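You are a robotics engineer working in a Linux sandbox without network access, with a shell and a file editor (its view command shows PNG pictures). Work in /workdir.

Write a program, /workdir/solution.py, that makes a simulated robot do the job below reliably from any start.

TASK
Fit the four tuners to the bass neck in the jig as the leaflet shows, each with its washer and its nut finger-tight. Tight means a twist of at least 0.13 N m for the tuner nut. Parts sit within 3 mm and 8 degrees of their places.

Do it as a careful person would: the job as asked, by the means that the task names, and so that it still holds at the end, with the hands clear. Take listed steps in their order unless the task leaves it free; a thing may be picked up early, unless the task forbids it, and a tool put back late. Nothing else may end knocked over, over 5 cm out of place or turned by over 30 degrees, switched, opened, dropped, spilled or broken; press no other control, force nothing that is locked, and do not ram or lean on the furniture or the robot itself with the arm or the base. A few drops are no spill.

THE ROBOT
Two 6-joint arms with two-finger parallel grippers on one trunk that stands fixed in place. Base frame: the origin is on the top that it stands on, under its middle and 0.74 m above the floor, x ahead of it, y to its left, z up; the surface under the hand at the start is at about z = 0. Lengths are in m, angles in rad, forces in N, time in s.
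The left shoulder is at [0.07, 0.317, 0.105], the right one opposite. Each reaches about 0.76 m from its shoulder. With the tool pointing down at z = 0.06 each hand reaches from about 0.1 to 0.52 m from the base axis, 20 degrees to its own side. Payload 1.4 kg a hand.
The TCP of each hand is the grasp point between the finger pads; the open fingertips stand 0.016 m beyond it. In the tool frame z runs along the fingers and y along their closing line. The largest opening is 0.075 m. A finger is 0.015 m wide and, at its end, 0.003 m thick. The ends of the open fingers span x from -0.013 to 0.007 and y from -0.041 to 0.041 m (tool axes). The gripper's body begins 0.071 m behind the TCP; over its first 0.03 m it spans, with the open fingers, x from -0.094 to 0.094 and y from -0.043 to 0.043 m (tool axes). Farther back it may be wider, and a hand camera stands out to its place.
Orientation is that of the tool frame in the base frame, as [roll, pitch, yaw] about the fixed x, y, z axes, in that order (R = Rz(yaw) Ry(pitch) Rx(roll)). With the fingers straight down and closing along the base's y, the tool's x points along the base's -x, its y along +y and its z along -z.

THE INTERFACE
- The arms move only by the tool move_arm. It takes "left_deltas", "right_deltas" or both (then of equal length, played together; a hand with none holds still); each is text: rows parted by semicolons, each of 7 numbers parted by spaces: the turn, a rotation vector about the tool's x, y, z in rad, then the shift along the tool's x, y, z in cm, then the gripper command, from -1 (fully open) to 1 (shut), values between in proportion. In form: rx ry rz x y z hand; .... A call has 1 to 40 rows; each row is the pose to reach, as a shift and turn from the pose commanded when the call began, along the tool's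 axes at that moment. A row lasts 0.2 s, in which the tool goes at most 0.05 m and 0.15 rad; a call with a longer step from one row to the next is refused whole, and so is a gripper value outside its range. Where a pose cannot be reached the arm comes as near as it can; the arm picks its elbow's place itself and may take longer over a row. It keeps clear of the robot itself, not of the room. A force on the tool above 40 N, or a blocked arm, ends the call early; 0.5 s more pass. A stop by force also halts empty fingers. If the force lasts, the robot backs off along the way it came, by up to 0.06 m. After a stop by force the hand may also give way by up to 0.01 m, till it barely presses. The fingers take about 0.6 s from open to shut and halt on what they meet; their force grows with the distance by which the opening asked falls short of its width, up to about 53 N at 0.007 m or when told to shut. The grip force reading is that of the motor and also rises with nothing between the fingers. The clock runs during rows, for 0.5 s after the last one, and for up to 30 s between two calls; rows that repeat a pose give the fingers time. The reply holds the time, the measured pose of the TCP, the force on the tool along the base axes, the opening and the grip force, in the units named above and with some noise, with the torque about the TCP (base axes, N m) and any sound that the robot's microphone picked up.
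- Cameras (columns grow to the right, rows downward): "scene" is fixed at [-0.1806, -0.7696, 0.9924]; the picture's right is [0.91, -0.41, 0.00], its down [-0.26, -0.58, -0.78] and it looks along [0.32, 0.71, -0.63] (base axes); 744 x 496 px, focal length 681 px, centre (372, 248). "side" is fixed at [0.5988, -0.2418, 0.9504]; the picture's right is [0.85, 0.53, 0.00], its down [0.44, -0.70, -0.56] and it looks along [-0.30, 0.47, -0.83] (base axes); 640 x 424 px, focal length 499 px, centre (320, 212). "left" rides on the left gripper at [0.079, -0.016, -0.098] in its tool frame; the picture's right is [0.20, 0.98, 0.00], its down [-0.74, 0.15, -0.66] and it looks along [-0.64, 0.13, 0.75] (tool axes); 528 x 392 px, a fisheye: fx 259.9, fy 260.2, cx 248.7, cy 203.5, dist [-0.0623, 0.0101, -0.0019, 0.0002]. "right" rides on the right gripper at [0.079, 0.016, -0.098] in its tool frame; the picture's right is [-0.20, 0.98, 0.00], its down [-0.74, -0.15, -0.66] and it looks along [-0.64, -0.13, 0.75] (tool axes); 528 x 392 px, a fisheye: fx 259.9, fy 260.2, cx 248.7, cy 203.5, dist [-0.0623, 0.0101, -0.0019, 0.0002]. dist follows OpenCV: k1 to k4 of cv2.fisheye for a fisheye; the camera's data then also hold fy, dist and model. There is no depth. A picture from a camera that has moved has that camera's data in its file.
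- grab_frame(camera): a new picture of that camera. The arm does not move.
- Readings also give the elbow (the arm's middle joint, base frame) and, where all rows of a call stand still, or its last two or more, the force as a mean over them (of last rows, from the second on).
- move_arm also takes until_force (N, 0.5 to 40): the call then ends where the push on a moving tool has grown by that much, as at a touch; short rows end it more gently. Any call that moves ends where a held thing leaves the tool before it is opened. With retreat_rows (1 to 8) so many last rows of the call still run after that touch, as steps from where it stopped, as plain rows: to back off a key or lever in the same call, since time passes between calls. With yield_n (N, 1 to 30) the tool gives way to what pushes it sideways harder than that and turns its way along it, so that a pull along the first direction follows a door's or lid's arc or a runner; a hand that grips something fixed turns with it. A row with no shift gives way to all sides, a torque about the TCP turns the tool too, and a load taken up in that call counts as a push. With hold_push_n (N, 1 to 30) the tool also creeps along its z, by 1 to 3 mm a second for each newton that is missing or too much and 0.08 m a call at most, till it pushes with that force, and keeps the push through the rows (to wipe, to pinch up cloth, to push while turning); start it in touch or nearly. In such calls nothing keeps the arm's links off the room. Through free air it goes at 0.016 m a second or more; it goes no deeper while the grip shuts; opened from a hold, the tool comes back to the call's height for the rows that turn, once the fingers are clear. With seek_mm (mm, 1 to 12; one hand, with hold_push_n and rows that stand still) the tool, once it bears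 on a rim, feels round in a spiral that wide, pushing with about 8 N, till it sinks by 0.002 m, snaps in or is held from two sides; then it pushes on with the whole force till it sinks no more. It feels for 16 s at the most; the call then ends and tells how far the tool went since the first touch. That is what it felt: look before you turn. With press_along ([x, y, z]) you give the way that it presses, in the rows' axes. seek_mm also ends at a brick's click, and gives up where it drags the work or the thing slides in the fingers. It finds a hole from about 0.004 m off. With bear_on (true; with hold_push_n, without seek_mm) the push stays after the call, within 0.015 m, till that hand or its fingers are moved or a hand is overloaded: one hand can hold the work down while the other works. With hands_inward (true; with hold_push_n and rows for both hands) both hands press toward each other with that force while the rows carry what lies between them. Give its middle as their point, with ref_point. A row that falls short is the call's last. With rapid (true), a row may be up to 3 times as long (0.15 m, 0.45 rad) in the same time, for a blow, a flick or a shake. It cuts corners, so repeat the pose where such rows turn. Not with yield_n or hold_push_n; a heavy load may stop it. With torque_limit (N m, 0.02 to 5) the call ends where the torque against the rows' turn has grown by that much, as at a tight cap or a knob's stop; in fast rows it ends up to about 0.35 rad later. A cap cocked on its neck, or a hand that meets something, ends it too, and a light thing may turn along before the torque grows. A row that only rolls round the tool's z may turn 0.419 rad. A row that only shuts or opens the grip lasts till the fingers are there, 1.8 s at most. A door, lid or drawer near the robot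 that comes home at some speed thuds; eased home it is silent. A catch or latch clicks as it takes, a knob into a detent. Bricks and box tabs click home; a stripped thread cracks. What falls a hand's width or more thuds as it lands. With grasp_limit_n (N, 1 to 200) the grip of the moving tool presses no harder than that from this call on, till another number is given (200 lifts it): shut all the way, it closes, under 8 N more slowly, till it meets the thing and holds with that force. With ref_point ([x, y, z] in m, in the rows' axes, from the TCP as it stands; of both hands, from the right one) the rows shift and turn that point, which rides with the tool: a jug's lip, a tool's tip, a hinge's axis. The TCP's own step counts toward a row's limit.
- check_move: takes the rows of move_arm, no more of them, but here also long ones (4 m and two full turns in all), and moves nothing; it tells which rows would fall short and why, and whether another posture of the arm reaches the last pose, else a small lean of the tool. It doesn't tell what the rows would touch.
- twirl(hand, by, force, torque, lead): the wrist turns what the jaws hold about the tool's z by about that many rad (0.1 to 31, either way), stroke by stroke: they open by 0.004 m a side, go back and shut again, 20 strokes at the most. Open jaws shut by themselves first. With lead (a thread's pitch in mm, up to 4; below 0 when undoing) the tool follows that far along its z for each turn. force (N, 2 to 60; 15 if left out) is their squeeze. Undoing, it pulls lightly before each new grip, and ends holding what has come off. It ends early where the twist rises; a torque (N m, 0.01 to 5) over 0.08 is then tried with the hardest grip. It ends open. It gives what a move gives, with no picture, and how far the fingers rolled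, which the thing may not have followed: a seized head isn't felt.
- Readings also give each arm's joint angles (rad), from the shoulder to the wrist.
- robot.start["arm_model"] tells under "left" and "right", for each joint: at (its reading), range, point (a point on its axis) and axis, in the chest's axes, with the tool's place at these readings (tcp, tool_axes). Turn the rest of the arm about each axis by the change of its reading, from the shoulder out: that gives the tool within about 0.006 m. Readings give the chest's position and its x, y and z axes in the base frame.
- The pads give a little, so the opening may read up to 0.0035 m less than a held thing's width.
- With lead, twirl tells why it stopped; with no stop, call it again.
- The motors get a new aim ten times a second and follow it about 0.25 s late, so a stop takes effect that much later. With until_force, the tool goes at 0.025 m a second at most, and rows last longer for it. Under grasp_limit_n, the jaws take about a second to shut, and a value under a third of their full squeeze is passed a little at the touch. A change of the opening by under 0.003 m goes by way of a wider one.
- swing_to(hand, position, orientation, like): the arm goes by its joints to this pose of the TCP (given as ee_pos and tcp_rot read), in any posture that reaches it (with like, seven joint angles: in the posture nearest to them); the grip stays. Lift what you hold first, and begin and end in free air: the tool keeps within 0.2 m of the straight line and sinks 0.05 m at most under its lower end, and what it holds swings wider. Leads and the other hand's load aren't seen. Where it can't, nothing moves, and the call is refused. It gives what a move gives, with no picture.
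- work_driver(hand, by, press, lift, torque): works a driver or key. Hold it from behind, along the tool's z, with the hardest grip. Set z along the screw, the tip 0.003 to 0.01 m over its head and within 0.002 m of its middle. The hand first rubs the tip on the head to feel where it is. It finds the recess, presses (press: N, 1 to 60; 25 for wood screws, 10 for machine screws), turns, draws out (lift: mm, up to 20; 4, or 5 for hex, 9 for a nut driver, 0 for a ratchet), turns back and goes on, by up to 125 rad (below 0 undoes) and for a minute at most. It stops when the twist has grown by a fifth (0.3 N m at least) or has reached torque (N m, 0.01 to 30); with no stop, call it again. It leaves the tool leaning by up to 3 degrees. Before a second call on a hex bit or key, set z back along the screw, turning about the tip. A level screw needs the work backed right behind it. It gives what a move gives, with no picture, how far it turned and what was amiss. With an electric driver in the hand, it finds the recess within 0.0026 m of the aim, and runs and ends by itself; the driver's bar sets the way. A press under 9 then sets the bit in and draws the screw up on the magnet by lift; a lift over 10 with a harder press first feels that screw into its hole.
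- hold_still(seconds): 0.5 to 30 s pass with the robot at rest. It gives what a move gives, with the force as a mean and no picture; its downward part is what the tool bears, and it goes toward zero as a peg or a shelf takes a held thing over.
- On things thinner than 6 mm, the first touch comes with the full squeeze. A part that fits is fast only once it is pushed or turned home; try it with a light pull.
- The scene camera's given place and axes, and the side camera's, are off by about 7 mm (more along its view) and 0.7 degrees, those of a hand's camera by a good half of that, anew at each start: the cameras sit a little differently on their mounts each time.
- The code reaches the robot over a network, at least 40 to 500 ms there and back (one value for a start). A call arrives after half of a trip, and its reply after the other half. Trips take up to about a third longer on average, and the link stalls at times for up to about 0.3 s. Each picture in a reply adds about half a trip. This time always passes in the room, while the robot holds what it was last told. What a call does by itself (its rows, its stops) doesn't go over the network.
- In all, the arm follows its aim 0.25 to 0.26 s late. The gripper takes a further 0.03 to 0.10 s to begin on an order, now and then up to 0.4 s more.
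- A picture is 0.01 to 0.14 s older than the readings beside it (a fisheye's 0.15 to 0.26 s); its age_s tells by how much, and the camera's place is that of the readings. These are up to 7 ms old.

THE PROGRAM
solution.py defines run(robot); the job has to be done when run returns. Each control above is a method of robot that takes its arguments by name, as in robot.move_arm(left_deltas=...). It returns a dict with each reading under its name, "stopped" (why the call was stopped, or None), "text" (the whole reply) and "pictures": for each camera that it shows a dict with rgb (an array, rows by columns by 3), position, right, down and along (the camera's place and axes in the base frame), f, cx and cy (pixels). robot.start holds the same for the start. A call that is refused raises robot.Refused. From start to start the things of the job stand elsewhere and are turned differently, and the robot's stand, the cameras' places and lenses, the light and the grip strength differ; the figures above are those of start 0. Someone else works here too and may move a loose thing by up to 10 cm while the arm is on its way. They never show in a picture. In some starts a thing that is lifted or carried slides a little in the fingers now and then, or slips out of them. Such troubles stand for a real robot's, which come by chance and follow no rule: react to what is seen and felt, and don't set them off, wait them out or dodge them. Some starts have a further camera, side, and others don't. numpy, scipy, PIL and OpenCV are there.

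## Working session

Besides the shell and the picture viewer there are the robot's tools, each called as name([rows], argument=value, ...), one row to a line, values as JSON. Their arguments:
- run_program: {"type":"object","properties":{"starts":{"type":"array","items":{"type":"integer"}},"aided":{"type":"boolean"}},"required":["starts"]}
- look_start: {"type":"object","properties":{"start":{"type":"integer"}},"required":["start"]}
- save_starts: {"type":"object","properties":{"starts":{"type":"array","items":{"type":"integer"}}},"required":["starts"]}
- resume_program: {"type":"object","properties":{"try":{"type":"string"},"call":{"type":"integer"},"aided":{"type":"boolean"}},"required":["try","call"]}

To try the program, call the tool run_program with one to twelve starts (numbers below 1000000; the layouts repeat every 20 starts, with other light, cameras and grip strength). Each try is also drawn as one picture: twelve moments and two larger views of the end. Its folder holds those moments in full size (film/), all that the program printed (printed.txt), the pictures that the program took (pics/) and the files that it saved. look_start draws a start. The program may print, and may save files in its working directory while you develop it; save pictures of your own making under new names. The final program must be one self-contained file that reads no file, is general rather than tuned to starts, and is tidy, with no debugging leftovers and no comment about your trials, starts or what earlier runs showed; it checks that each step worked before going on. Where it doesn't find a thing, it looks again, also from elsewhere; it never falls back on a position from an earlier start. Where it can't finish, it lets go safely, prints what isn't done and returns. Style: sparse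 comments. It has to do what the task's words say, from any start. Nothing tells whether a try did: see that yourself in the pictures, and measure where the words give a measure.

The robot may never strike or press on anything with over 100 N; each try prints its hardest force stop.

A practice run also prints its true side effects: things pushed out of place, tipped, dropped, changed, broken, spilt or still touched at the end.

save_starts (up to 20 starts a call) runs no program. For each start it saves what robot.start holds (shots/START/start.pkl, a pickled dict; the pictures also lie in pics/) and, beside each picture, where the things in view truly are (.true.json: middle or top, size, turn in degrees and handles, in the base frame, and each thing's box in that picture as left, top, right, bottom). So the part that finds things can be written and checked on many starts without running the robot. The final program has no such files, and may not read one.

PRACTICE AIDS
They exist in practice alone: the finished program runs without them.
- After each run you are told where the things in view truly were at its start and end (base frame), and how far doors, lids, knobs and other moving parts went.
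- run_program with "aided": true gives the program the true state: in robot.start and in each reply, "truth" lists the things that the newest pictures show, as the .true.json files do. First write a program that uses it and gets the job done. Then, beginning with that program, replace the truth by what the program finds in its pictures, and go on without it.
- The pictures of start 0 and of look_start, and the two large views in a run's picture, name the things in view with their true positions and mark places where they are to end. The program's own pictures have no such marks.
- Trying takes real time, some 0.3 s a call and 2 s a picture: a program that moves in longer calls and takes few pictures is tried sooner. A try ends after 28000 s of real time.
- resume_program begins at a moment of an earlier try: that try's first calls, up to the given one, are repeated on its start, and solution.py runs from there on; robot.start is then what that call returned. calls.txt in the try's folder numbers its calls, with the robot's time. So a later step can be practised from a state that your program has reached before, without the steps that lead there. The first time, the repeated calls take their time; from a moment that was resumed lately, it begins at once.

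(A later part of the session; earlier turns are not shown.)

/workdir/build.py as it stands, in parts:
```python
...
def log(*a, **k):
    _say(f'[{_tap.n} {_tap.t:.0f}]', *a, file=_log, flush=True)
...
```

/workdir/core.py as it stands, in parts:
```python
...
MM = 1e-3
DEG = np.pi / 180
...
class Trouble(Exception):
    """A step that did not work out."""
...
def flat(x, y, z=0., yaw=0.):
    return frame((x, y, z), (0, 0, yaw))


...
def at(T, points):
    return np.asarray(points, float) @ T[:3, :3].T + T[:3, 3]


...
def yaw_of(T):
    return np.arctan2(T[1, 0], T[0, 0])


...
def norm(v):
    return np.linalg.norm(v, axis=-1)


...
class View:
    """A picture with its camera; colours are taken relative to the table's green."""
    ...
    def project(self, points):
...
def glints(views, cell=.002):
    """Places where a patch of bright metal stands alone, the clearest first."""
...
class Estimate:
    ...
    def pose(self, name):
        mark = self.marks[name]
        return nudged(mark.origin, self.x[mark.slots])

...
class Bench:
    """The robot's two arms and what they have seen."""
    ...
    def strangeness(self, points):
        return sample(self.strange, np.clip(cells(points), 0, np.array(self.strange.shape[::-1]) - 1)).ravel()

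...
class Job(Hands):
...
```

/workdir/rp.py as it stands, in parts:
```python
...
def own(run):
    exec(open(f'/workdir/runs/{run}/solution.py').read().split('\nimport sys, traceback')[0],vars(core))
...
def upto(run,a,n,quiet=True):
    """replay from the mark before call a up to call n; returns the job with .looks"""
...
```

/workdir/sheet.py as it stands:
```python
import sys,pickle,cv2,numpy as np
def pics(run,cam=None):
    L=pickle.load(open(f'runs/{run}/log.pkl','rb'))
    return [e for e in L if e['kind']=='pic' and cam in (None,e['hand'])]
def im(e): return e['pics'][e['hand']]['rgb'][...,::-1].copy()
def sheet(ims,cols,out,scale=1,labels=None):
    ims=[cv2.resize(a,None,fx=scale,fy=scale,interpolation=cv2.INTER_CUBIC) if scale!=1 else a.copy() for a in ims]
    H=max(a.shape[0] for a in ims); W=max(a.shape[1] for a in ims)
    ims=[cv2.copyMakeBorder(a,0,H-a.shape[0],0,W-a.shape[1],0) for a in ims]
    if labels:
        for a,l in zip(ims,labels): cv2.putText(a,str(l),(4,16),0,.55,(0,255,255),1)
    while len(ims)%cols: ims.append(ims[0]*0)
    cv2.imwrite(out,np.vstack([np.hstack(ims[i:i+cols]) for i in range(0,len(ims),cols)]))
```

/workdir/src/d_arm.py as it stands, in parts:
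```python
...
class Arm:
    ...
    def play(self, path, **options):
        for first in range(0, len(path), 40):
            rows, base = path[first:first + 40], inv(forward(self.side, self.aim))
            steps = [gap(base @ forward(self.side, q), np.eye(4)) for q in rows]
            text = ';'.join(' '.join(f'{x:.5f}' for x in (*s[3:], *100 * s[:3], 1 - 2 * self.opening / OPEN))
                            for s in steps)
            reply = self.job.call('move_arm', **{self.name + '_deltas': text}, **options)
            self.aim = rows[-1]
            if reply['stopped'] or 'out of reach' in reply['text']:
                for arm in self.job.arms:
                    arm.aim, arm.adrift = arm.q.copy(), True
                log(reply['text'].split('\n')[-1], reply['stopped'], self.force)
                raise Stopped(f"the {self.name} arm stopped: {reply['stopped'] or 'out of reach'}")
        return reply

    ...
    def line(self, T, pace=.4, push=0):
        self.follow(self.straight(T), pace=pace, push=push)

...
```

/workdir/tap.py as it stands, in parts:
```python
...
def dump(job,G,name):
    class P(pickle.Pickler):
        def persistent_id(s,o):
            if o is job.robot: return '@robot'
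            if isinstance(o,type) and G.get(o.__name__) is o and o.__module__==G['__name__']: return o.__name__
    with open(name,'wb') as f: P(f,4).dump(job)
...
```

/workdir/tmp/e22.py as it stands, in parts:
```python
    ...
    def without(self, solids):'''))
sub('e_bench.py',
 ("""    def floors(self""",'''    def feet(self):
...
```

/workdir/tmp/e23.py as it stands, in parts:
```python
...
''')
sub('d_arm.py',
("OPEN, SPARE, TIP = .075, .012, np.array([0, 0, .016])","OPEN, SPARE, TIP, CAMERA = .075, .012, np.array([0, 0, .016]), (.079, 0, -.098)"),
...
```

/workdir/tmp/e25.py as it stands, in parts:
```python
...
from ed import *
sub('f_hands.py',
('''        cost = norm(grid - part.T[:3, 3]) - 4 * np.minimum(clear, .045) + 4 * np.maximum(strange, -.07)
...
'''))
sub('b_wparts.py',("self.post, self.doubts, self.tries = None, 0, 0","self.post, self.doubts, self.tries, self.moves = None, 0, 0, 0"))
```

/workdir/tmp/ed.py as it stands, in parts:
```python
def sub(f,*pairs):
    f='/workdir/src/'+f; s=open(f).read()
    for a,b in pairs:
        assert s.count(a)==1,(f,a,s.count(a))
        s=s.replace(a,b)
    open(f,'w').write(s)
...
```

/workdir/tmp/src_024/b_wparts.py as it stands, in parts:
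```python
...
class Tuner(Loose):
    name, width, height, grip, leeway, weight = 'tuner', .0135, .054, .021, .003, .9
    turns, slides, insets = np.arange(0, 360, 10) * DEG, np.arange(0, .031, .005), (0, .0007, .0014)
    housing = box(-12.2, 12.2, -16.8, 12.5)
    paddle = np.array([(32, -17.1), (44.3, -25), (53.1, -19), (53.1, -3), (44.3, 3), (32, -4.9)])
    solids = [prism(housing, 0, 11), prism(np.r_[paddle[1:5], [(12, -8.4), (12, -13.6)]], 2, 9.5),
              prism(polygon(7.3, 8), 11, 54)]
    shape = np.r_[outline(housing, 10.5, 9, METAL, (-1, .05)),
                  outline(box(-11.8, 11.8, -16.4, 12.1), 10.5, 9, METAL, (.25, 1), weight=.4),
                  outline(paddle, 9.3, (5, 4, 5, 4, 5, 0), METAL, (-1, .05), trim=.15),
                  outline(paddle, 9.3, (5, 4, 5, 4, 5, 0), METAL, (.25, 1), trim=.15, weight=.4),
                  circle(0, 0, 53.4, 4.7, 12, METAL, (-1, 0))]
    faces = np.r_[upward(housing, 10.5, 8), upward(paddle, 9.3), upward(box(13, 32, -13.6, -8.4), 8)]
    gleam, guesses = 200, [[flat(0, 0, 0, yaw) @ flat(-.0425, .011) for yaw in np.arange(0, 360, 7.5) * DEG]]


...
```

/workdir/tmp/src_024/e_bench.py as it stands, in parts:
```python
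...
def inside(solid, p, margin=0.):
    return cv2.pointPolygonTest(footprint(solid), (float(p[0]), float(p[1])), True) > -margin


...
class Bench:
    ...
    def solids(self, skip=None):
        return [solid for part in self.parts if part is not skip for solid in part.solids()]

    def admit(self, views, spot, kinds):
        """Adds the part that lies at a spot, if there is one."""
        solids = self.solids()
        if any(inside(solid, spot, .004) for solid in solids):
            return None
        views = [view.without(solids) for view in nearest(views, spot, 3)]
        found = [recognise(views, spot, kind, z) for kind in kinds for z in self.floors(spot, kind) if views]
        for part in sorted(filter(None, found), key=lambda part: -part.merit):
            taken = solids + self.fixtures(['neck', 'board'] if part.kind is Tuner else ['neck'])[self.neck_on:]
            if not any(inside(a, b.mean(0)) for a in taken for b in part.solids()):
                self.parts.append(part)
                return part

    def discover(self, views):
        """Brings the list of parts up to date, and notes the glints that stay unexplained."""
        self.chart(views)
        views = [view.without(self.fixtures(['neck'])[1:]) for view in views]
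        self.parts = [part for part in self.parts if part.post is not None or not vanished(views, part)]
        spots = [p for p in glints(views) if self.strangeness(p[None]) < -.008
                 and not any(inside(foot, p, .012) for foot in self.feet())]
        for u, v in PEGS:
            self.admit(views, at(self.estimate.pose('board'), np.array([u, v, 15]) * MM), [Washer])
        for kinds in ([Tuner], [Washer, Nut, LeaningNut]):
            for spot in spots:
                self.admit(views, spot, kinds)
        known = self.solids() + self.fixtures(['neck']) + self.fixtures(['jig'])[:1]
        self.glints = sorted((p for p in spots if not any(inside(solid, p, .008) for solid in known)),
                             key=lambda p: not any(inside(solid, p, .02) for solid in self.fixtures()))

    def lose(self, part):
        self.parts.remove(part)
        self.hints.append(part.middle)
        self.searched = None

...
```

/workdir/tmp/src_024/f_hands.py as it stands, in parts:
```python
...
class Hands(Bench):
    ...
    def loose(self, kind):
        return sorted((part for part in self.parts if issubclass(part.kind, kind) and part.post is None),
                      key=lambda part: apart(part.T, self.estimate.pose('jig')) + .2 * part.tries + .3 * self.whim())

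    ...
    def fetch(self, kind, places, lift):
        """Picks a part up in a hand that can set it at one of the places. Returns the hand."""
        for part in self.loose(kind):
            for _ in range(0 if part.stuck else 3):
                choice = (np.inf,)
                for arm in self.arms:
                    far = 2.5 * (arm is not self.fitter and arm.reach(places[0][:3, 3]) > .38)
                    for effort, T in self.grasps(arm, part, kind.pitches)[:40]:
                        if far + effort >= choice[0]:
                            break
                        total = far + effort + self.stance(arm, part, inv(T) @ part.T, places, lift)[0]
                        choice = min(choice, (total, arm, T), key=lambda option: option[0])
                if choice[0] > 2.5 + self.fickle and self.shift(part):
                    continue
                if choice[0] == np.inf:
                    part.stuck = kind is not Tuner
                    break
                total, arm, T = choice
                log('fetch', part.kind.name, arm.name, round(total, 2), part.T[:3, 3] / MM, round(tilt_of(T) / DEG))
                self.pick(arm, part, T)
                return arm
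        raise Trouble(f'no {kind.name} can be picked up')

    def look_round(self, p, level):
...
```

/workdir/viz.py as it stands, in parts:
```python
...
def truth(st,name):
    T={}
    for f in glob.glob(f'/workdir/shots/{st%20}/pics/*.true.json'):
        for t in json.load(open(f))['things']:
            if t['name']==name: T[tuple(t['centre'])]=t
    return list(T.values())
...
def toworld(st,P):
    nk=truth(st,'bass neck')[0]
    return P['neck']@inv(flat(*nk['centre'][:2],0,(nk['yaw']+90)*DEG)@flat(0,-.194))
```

```bash
cd /workdir; export OMP_NUM_THREADS=1 OPENBLAS_NUM_THREADS=1; sed -n 25,37p viz.py; mkdir -p tmp/sv; cat > tmp/sv1.py <<'E'
import sys,re,time; sys.path.insert(0,'/workdir')
from rp import *
import pickle
for run in sys.argv[1:]:
    own(run); pics={}; V=core.View.__init__
    def init(s,p): V(s,p); s.pic=p
    core.View.__init__=init
    def discover(b,views):
        pickle.dump(dict(views=[(v.pic,v.T,v.clear) for v in views],x=b.estimate.x,marks={n:(m.origin,m.shape) for n,m in b.estimate.marks.items()},start=b.robot.start),open(f'tmp/sv/{run}.pkl','wb')); raise tap.End('')
    core.Bench.discover=discover
    upto(run,0,999)
E
cat > tmp/sv2.py <<'E'
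import sys,re,time,glob; sys.path.insert(0,'/workdir')
from viz import *
import core,pickle
np.set_printoptions(precision=1,suppress=True,linewidth=190,legacy='1.25')
class R: pass
def load(run):
    d=pickle.load(open(f'/workdir/tmp/sv/{run}.pkl','rb')); r=R(); r.start=d['start']; b=Job(r); b.estimate.x=d['x']
    for n,(o,s) in d['marks'].items(): b.estimate.marks[n].origin,b.estimate.marks[n].shape=o,s
    views=[]
    for p,T,c in d['views']: v=View(p); v.T,v.clear=T,c; views.append(v)
    return b,views
def score(run,b):
    st=int(run.split('start')[1])%20; W=toworld(st,{'neck':b.estimate.pose('neck')}); out=[]; used=set()
    for name,kind in (('bass tuner',Tuner),('tuner washer',Washer),('tuner nut',Nut)):
        for t in truth(st,name):
            c=at(W,t['centre']); C=[(norm((at(p.T,(.0205,-.006,0)) if kind is Tuner else p.middle)[:2]-c[:2]),i) for i,p in enumerate(b.parts) if issubclass(p.kind,kind)]
            d,i=min(C,default=(9,0))
            if d>.007: out.append(f'MISS {kind.name} {c/MM} z{t["centre"][2]}')
            else: used.add(i)
    out+=[f'FALSE {p.kind.__name__} {p.middle/MM} {p.merit:.1f}' for i,p in enumerate(b.parts) if i not in used]
    return out
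if __name__=='__main__':
  for run in sys.argv[1:]:
    b,views=load(run); t=time.time(); b.discover(views); print(run,f'{time.time()-t:.0f}s',[round(p.merit,1) for p in b.parts if p.kind is Tuner],*score(run,b),flush=True)
E
(python tmp/sv1.py $(cd runs; ls -d 019_*) & python tmp/sv1.py $(cd runs; ls -d 021_*); wait) 2>&1 | tail -5
(python tmp/sv2.py $(cd runs; ls -d 019_*) > tmp/o1.txt & python tmp/sv2.py $(cd runs; ls -d 021_*) > tmp/o2.txt; wait); cat tmp/o1.txt tmp/o2.txt
```

```text
            if t['name']==name: T[tuple(t['centre'])]=t
    return list(T.values())
def top(v,T,z,x0,x1,y0,y1,res=.125,grid=5):
    x,y=np.meshgrid(np.arange(x0,x1,res),np.arange(y1,y0,-res)); uv=v.project(at(T,np.dstack([x,y,x*0+z])*MM)).astype('f4')
    a=cv2.remap(v.rgb,uv[...,0],uv[...,1],cv2.INTER_CUBIC)[...,::-1].copy()
    if grid:
        for gx in range(-500,500,grid):
            for gy in range(-500,500,grid):
                if x0<=gx<x1 and y0<gy<=y1: cv2.circle(a,(int((gx-x0)/res),int((y1-gy)/res)),2 if gx==0 or gy==0 else 1,(0,255,255) if gx%10==0 and gy%10==0 else (255,0,0),-1)
    return a
def toworld(st,P):
    nk=truth(st,'bass neck')[0]
    return P['neck']@inv(flat(*nk['centre'][:2],0,(nk['yaw']+90)*DEG)@flat(0,-.194))
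019_start28 8s [22.3, 25.0, 25.1, 19.8]
019_start29 6s [20.4, 26.1, 24.7, 21.7] MISS nut [282.5 -50.    9. ] z0.009
019_start30 6s [23.5, 21.0, 25.0, 23.9] MISS tuner [176.6 352.9  27. ] z0.027 MISS nut [197.2 -24.3  14. ] z0.014 FALSE Tuner [153.4 348.8  27. ] 23.9 FALSE Nut [197.2 -31.9  13.5] 11.3
019_start31 7s [24.2, 24.0, 27.2, 25.6]
019_start32 6s [22.6, 24.4, 24.3, 24.5] MISS tuner [142.2 226.1  27. ] z0.027 MISS washer [ 319.7 -129.9   16. ] z0.016 MISS nut [167.  129.8   4. ] z0.004 MISS nut [194.6 -26.5   4. ] z0.004 FALSE Washer [ 321.  -136.9   16. ] 16.6 FALSE Tuner [142.7 240.4  27. ] 22.6 FALSE Nut [194.8 -33.6   3.5] 10.1 FALSE Nut [166.4 122.1   3.5] 9.7
019_start33 7s [24.6, 21.1, 26.5, 26.4]
019_start34 7s [23.8, 25.6, 26.0, 20.8]
019_start35 6s [22.7, 24.1, 22.1, 22.2]
019_start36 6s [23.6, 24.5, 24.9, 18.1]
019_start37 6s [24.2, 21.6, 26.3, 10.5]
019_start38 6s [23.8, 23.8, 25.0, 11.8] MISS tuner [389.1 392.1  27. ] z0.027 FALSE Tuner [400.9 455.1  27. ] 11.8
019_start39 6s [26.6, 24.8, 25.9, 25.3]
021_start40 9s [17.2, 26.5, 26.1, 25.8]
021_start41 6s [26.6, 25.4, 20.9, 27.3] MISS nut [302.1 113.4  10. ] z0.01
021_start42 6s [25.1, 22.9, 26.4, 24.9]
021_start43 6s [26.0, 24.3, 26.7, 25.9] MISS nut [277.3 135.7  10. ] z0.01
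021_start44 7s [24.9, 22.4, 24.4, 25.2]
021_start45 7s [24.9, 25.2, 25.2, 15.5]
021_start46 7s [23.6, 25.7, 22.6, 24.6] MISS nut [279.  -69.6   9. ] z0.009 MISS nut [240.  -72.3  14. ] z0.014 MISS nut [249.7 139.6  14. ] z0.014 MISS nut [188.2 -51.9   4. ] z0.004 FALSE LeaningNut [279.5 -77.    8.7] 8.3 FALSE Nut [240.8 -79.9  13.5] 11.4 FALSE Nut [248.8 132.7  13.5] 10.0 FALSE Nut [188.5 -59.8   3.5] 10.0
021_start47 6s [25.4, 25.6, 22.2, 23.2]
021_start48 7s [22.1, 24.4, 26.6, 21.8]
021_start50 6s [25.7, 26.6, 23.3, 23.2] MISS tuner [360.2 418.3  27. ] z0.027 MISS tuner [181.2 352.8  27. ] z0.027 MISS nut [246.5 168.9   4. ] z0.004 MISS nut [209.5 241.5  14. ] z0.014 MISS nut [201.2 -24.4  14. ] z0.014 FALSE Tuner [377.8 408.4  27. ] 23.3 FALSE Tuner [157.1 347.9  27. ] 23.2 FALSE Nut [207.8 234.3  13.5] 11.6 FALSE Nut [201.2 -32.   13.5] 11.4 FALSE Nut [245.  161.9   3.5] 11.8
021_start52 6s [22.5, 25.8, 24.9, 25.6] MISS tuner [142.  226.3  27. ] z0.027 MISS washer [ 319.4 -129.8   16. ] z0.016 MISS nut [166.8 129.9   4. ] z0.004 MISS nut [194.4 -26.3   4. ] z0.004 FALSE Washer [ 321.  -136.7   16. ] 16.2 FALSE Tuner [142.3 240.3  27. ] 22.5 FALSE Nut [194.8 -33.7   3.5] 10.1 FALSE Nut [166.5 122.    3.5] 9.2
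021_start59 5s [24.2, 24.6, 23.4, 24.2] MISS nut [382.   34.6   8. ] z0.008
```

```bash
cd /workdir; export OMP_NUM_THREADS=1 OPENBLAS_NUM_THREADS=1; python - <<'E'
import sys; sys.path.insert(0,'/workdir/tmp')
from ed import *
sub('b_wparts.py',("    gleam, guesses = 200, [[flat(0, 0, 0, yaw) @ flat(-.0425, .011) for yaw in np.arange(0, 360, 7.5) * DEG]]",
"""    gleam, guesses = 200, [[flat(0, 0, 0, yaw) @ flat(*end) for yaw in np.arange(0, 360, 7.5) * DEG]
                           for end in ((-.0425, .011), (0, .002))]"""))
E
python build.py; sed -i 's/if d>.007:/if d>.011:/' tmp/sv2.py
(python tmp/sv2.py $(cd runs; ls -d 019_*) > tmp/o1.txt & python tmp/sv2.py $(cd runs; ls -d 021_*) > tmp/o2.txt; wait); cat tmp/o1.txt tmp/o2.txt | cut -c1-200; for s in 32 35 37; do grep -B3 -A9 "a tuner is no longer" runs/019_start$s/log.txt | grep -E "shift|fetch|confirm|parts" | cut -c1-200; done;  for s in 44 47; do grep -B5 -A9 "a tuner is no longer" runs/021_start$s/log.txt | grep -E "shift|fetch|confirm|parts" | cut -c1-200; done
```

```text
019_start28 10s [22.3, 25.0, 25.1, 19.8]
019_start29 8s [20.4, 26.1, 24.7, 21.7] MISS nut [282.5 -50.    9. ] z0.009
019_start30 8s [23.5, 21.0, 25.0, 23.9]
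019_start31 8s [24.2, 24.0, 27.2, 25.6]
019_start32 8s [22.6, 24.4, 24.3, 24.5]
019_start33 9s [24.6, 21.1, 26.5, 26.4]
019_start34 9s [23.8, 25.6, 26.0, 20.8]
019_start35 8s [22.7, 24.1, 22.1, 22.2]
019_start36 9s [23.6, 24.5, 24.9, 18.1]
019_start37 8s [24.2, 21.6, 26.3, 24.3]
019_start38 8s [23.8, 23.8, 25.0, 11.8] MISS tuner [389.1 392.1  27. ] z0.027 FALSE Tuner [400.9 455.1  27. ] 11.8
019_start39 9s [26.6, 24.8, 25.9, 25.3]
021_start40 10s [17.2, 26.5, 26.1, 25.8]
021_start41 8s [26.6, 25.4, 20.9, 27.3] MISS nut [302.1 113.4  10. ] z0.01
021_start42 7s [25.1, 22.9, 26.4, 24.9]
021_start43 8s [26.0, 24.3, 26.7, 25.9] MISS nut [277.3 135.7  10. ] z0.01
021_start44 9s [24.9, 22.4, 24.4, 25.2]
021_start45 8s [24.9, 25.2, 25.2, 15.5]
021_start46 8s [23.6, 25.7, 22.6, 24.6]
021_start47 7s [25.4, 25.6, 22.2, 23.2]
021_start48 10s [22.1, 24.4, 26.6, 21.8]
021_start50 8s [25.7, 26.6, 23.3, 23.2]
021_start52 8s [22.5, 25.8, 24.9, 25.6]
021_start59 9s [24.2, 24.6, 23.4, 24.2] MISS nut [382.   34.6   8. ] z0.008
[95 183]  confirm tuner 0.0 [0. 0. 0. 0. 0. 0.]
[96 183]  confirm tuner 0.0 [0. 0. 0. 0. 0. 0.]
[105 198] parts W[ 321 -137   16] W[327 -97  16] W[333 -57  16] W[338 -18  16] T[379 380  27] N[291 404   4] N[390  -8  11] N[195 -34   3] N[166 122   4] T[370 184  27]
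[105 198] shift tuner left 0.42 [369.5 184.4  -0. ] 0
[35 61]  confirm tuner 0.0 [0. 0. 0. 0. 0. 0.]
[36 61]  confirm tuner 0.0 [0. 0. 0. 0. 0. 0.]
[45 78] parts W[328 -58  16] W[327 -18  16] W[325  22  16] W[324  62  16] T[323 271  27] T[318 190  27] T[318 327  27] N[257 166  13] N[216 322   4] N[ 342 -164    4] N[ 329 -117    4] T[308 141  27]
[45 78] shift tuner left 0.4 [308.4 141.5  -0. ] 0
[141 304]  confirm tuner 0.28 [0.9 1.  0.  0.  0.  0.3]
[142 304]  confirm tuner 0.29 [0.9 0.9 0.  0.  0.  0.4]
[151 320] parts W[340 -30  16] W[339  10  16] W[337  50  16] W[336  90  16] N[ 400 -121    4] N[246 205  13] N[211 -68   3] N[413 -50   3] T[486 364  27]
[151 320] shift tuner left 0.86 [486.  364.2  -0. ] 10
[48 103] shift tuner left 0.3 [232.  196.3  -0. ] 0
[51 116]  confirm tuner 0.0 [-0.3 -1.2  0.   0.  -0.   0.5]
[52 116]  confirm tuner 0.0 [-0.3 -1.3  0.   0.  -0.   0.4]
[61 133] parts W[228  -8  16] W[225  32  16] W[222  72  16] W[219 111  16] T[228 251  27] T[247 307  27] T[296 386  27] N[165  81  14] N[149 -30  13] N[146 201  13] N[284 -40   3] T[203 191  27]
[61 133] fetch tuner left 2.84 [202.5 191.5  -0. ] 0
[33 60] shift tuner left 0.3 [344.6 189.9  -0. ] 0
[35 69]  confirm tuner 0.0 [0. 0. 0. 0. 0. 0.]
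[36 69]  confirm tuner 0.0 [0. 0. 0. 0. 0. 0.]
[45 86] parts W[334 -27  16] W[336  13  16] W[339  53  16] W[342  93  16] T[348 267  27] T[348 387  27] T[433 366  27] N[362 -94   4] N[285 -27   3] N[259 173  13] N[249 217  13] T[374 150  27]
[45 86] shift tuner left 0.35 [373.9 149.9  -0. ] 0
```

```bash
cd /workdir; export OMP_NUM_THREADS=1 OPENBLAS_NUM_THREADS=1; cat > tmp/sv3.py <<'E'
import sys; sys.path.insert(0,'/workdir/tmp')
from sv2 import *
b,views=load(sys.argv[1]); c=np.array([float(sys.argv[2]),float(sys.argv[3]),11])*MM
R0=core.recognise
def rec(vs,spot,kind,z):
    p=R0(vs,spot,kind,z)
    if kind is Tuner and norm(spot-c)<.09: print('spot',spot/MM,len(vs),p and (p.T[:3,3]/MM,yaw_of(p.T)/DEG,p.merit))
    return p
core.recognise=rec
b.discover(views); ims=[]
print([p/MM for p in glints(views) if norm(p-c)<.09],[b.strangeness(p[None])/MM for p in glints(views) if norm(p-c)<.09])
for v in views[4:]:
    im=np.clip(v.layers[0][...,:3],0,255)*(.5+.5*v.clear[...,None]); u=v.project(c).astype(int); im=np.pad(im,((90,90),(90,90),(0,0)))
    u=np.clip(u,0,[527,391]); ims.append(cv2.resize(im[u[1]:u[1]+180,u[0]:u[0]+180].astype('u1'),None,fx=1.6,fy=1.6))
cv2.imwrite('v/a.png',np.hstack(ims)[...,::-1])
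E
python tmp/sv3.py 019_start38 389 392
```

```text
spot [394. 406.  11.] 2 (array([400.9, 455.1,   0. ]), -82.21560725720485, 11.75332447138827)
spot [382. 362.  11.] 2 (array([382.1, 367.9,  -0. ]), 87.93962587844003, 18.25160814491501)
[array([394., 406.,  11.]), array([382., 362.,  11.]), array([382., 448.,  11.]), array([414., 446.,  11.]), array([322., 448.,  11.])] [array([-46.], dtype=float32), array([-88.], dtype=float32), array([-4.], dtype=float32), array([-6.], dtype=float32), array([4.], dtype=float32)]
```

View /workdir/v/a.png

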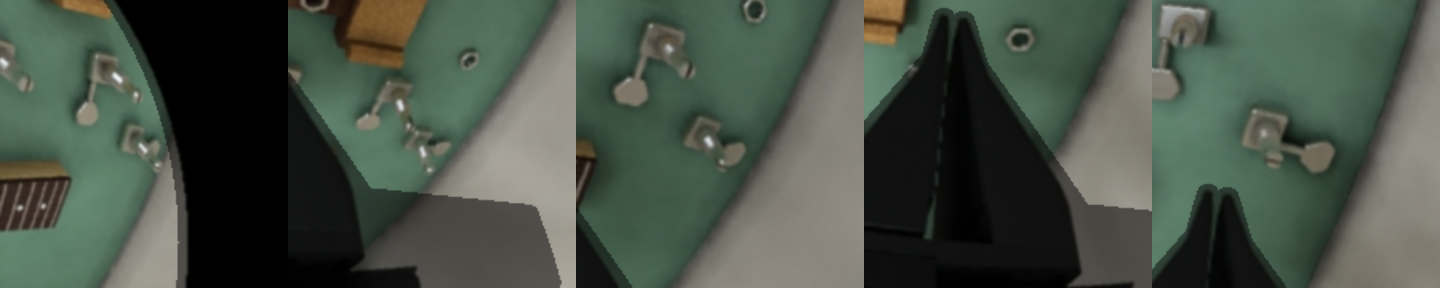

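```bash
cd /workdir; export OMP_NUM_THREADS=1 OPENBLAS_NUM_THREADS=1; python - <<'E'
import sys; sys.path.insert(0,'/workdir/tmp')
from ed import *
sub('e_bench.py',
("def admit(self, views, spot, kinds):","def admit(self, views, spot, kinds, least=0):"),
("if not any(inside(a, b.mean(0)) for a in taken for b in part.solids()):","if part.merit > least and not any(inside(a, b.mean(0)) for a in taken for b in part.solids()):"),
('''        for kinds in ([Tuner], [Washer, Nut, LeaningNut]):
            for spot in spots:
                self.admit(views, spot, kinds)
''','''        for kinds, least in (([Tuner], 16), ([Tuner], 0), ([Washer, Nut, LeaningNut], 0)):
            for spot in spots:
                self.admit(views, spot, kinds, least)
'''))
sub('f_hands.py',
('''                if choice[0] == np.inf:
                    part.stuck = kind is not Tuner
                    break
''','''                if choice[0] == np.inf:
                    part.stuck = True
                    if kind is Tuner:
                        self.lose(part)
                    break
'''))
E
python build.py
(python tmp/sv2.py $(cd runs; ls -d 019_*) > tmp/o1.txt & python tmp/sv2.py $(cd runs; ls -d 021_*) > tmp/o2.txt; wait); cat tmp/o1.txt tmp/o2.txt | cut -c1-200
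```

```text
019_start28 15s [22.3, 25.0, 25.1, 19.8]
019_start29 12s [20.4, 26.1, 24.7, 21.7] MISS nut [282.5 -50.    9. ] z0.009
019_start30 13s [23.5, 21.0, 25.0, 23.9]
019_start31 14s [24.2, 24.0, 27.2, 25.6]
019_start32 14s [22.6, 24.4, 24.3, 24.5]
019_start33 14s [24.6, 21.1, 26.5, 26.4]
019_start34 13s [23.8, 25.6, 26.0, 20.8]
019_start35 11s [22.7, 24.1, 22.1, 22.2]
019_start36 13s [23.6, 24.5, 24.9, 18.1]
019_start37 13s [24.2, 21.6, 26.3, 24.3]
019_start38 13s [23.8, 23.8, 25.0, 23.7]
019_start39 13s [26.6, 24.8, 25.9, 25.3]
021_start40 16s [17.2, 26.5, 26.1, 25.8]
021_start41 13s [26.6, 25.4, 20.9, 27.3] MISS nut [302.1 113.4  10. ] z0.01
021_start42 12s [25.1, 22.9, 26.4, 24.9]
021_start43 15s [26.0, 24.3, 26.7, 25.9] MISS nut [277.3 135.7  10. ] z0.01
021_start44 13s [24.9, 22.4, 24.4, 25.2]
021_start45 13s [24.9, 25.2, 25.2, 21.9]
021_start46 13s [23.6, 25.7, 22.6, 24.6]
021_start47 11s [25.4, 25.6, 22.2, 23.2]
021_start48 12s [22.1, 24.4, 26.6, 21.8]
021_start50 12s [25.7, 26.6, 23.3, 23.2]
021_start52 13s [22.5, 25.8, 24.9, 25.6]
021_start59 13s [24.2, 24.6, 23.4, 24.2] MISS nut [382.   34.6   8. ] z0.008
```

```bash
cd /workdir; export OMP_NUM_THREADS=1 OPENBLAS_NUM_THREADS=1; python - <<'E'
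import sys; sys.path.insert(0,'/workdir/tmp')
from ed import *
sub('f_hands.py',
('''                    part.stuck = True
                    if kind is Tuner:
                        self.lose(part)
''','''                    part.stuck = kind is not Tuner
'''),
('''        raise Trouble(f'no {kind.name} can be picked up')
''','''        for part in self.loose(kind):
            if not part.stuck:
                self.lose(part)
        raise Trouble(f'no {kind.name} can be picked up')
'''))
sub('d_arm.py',("log(reply['text'].split('\\n')[-1], reply['stopped'], self.force)","log([line[:150] for line in reply['text'].split('\\n') if 'reach' in line], self.force)"))
E
python build.py dev; python tmp/lint.py | tail -2; rm -rf tmp/src_025; cp -r src tmp/src_025
```

```text
unused ['_', 'brown', 'rose', 'run']
1939 lines; longest 129
```

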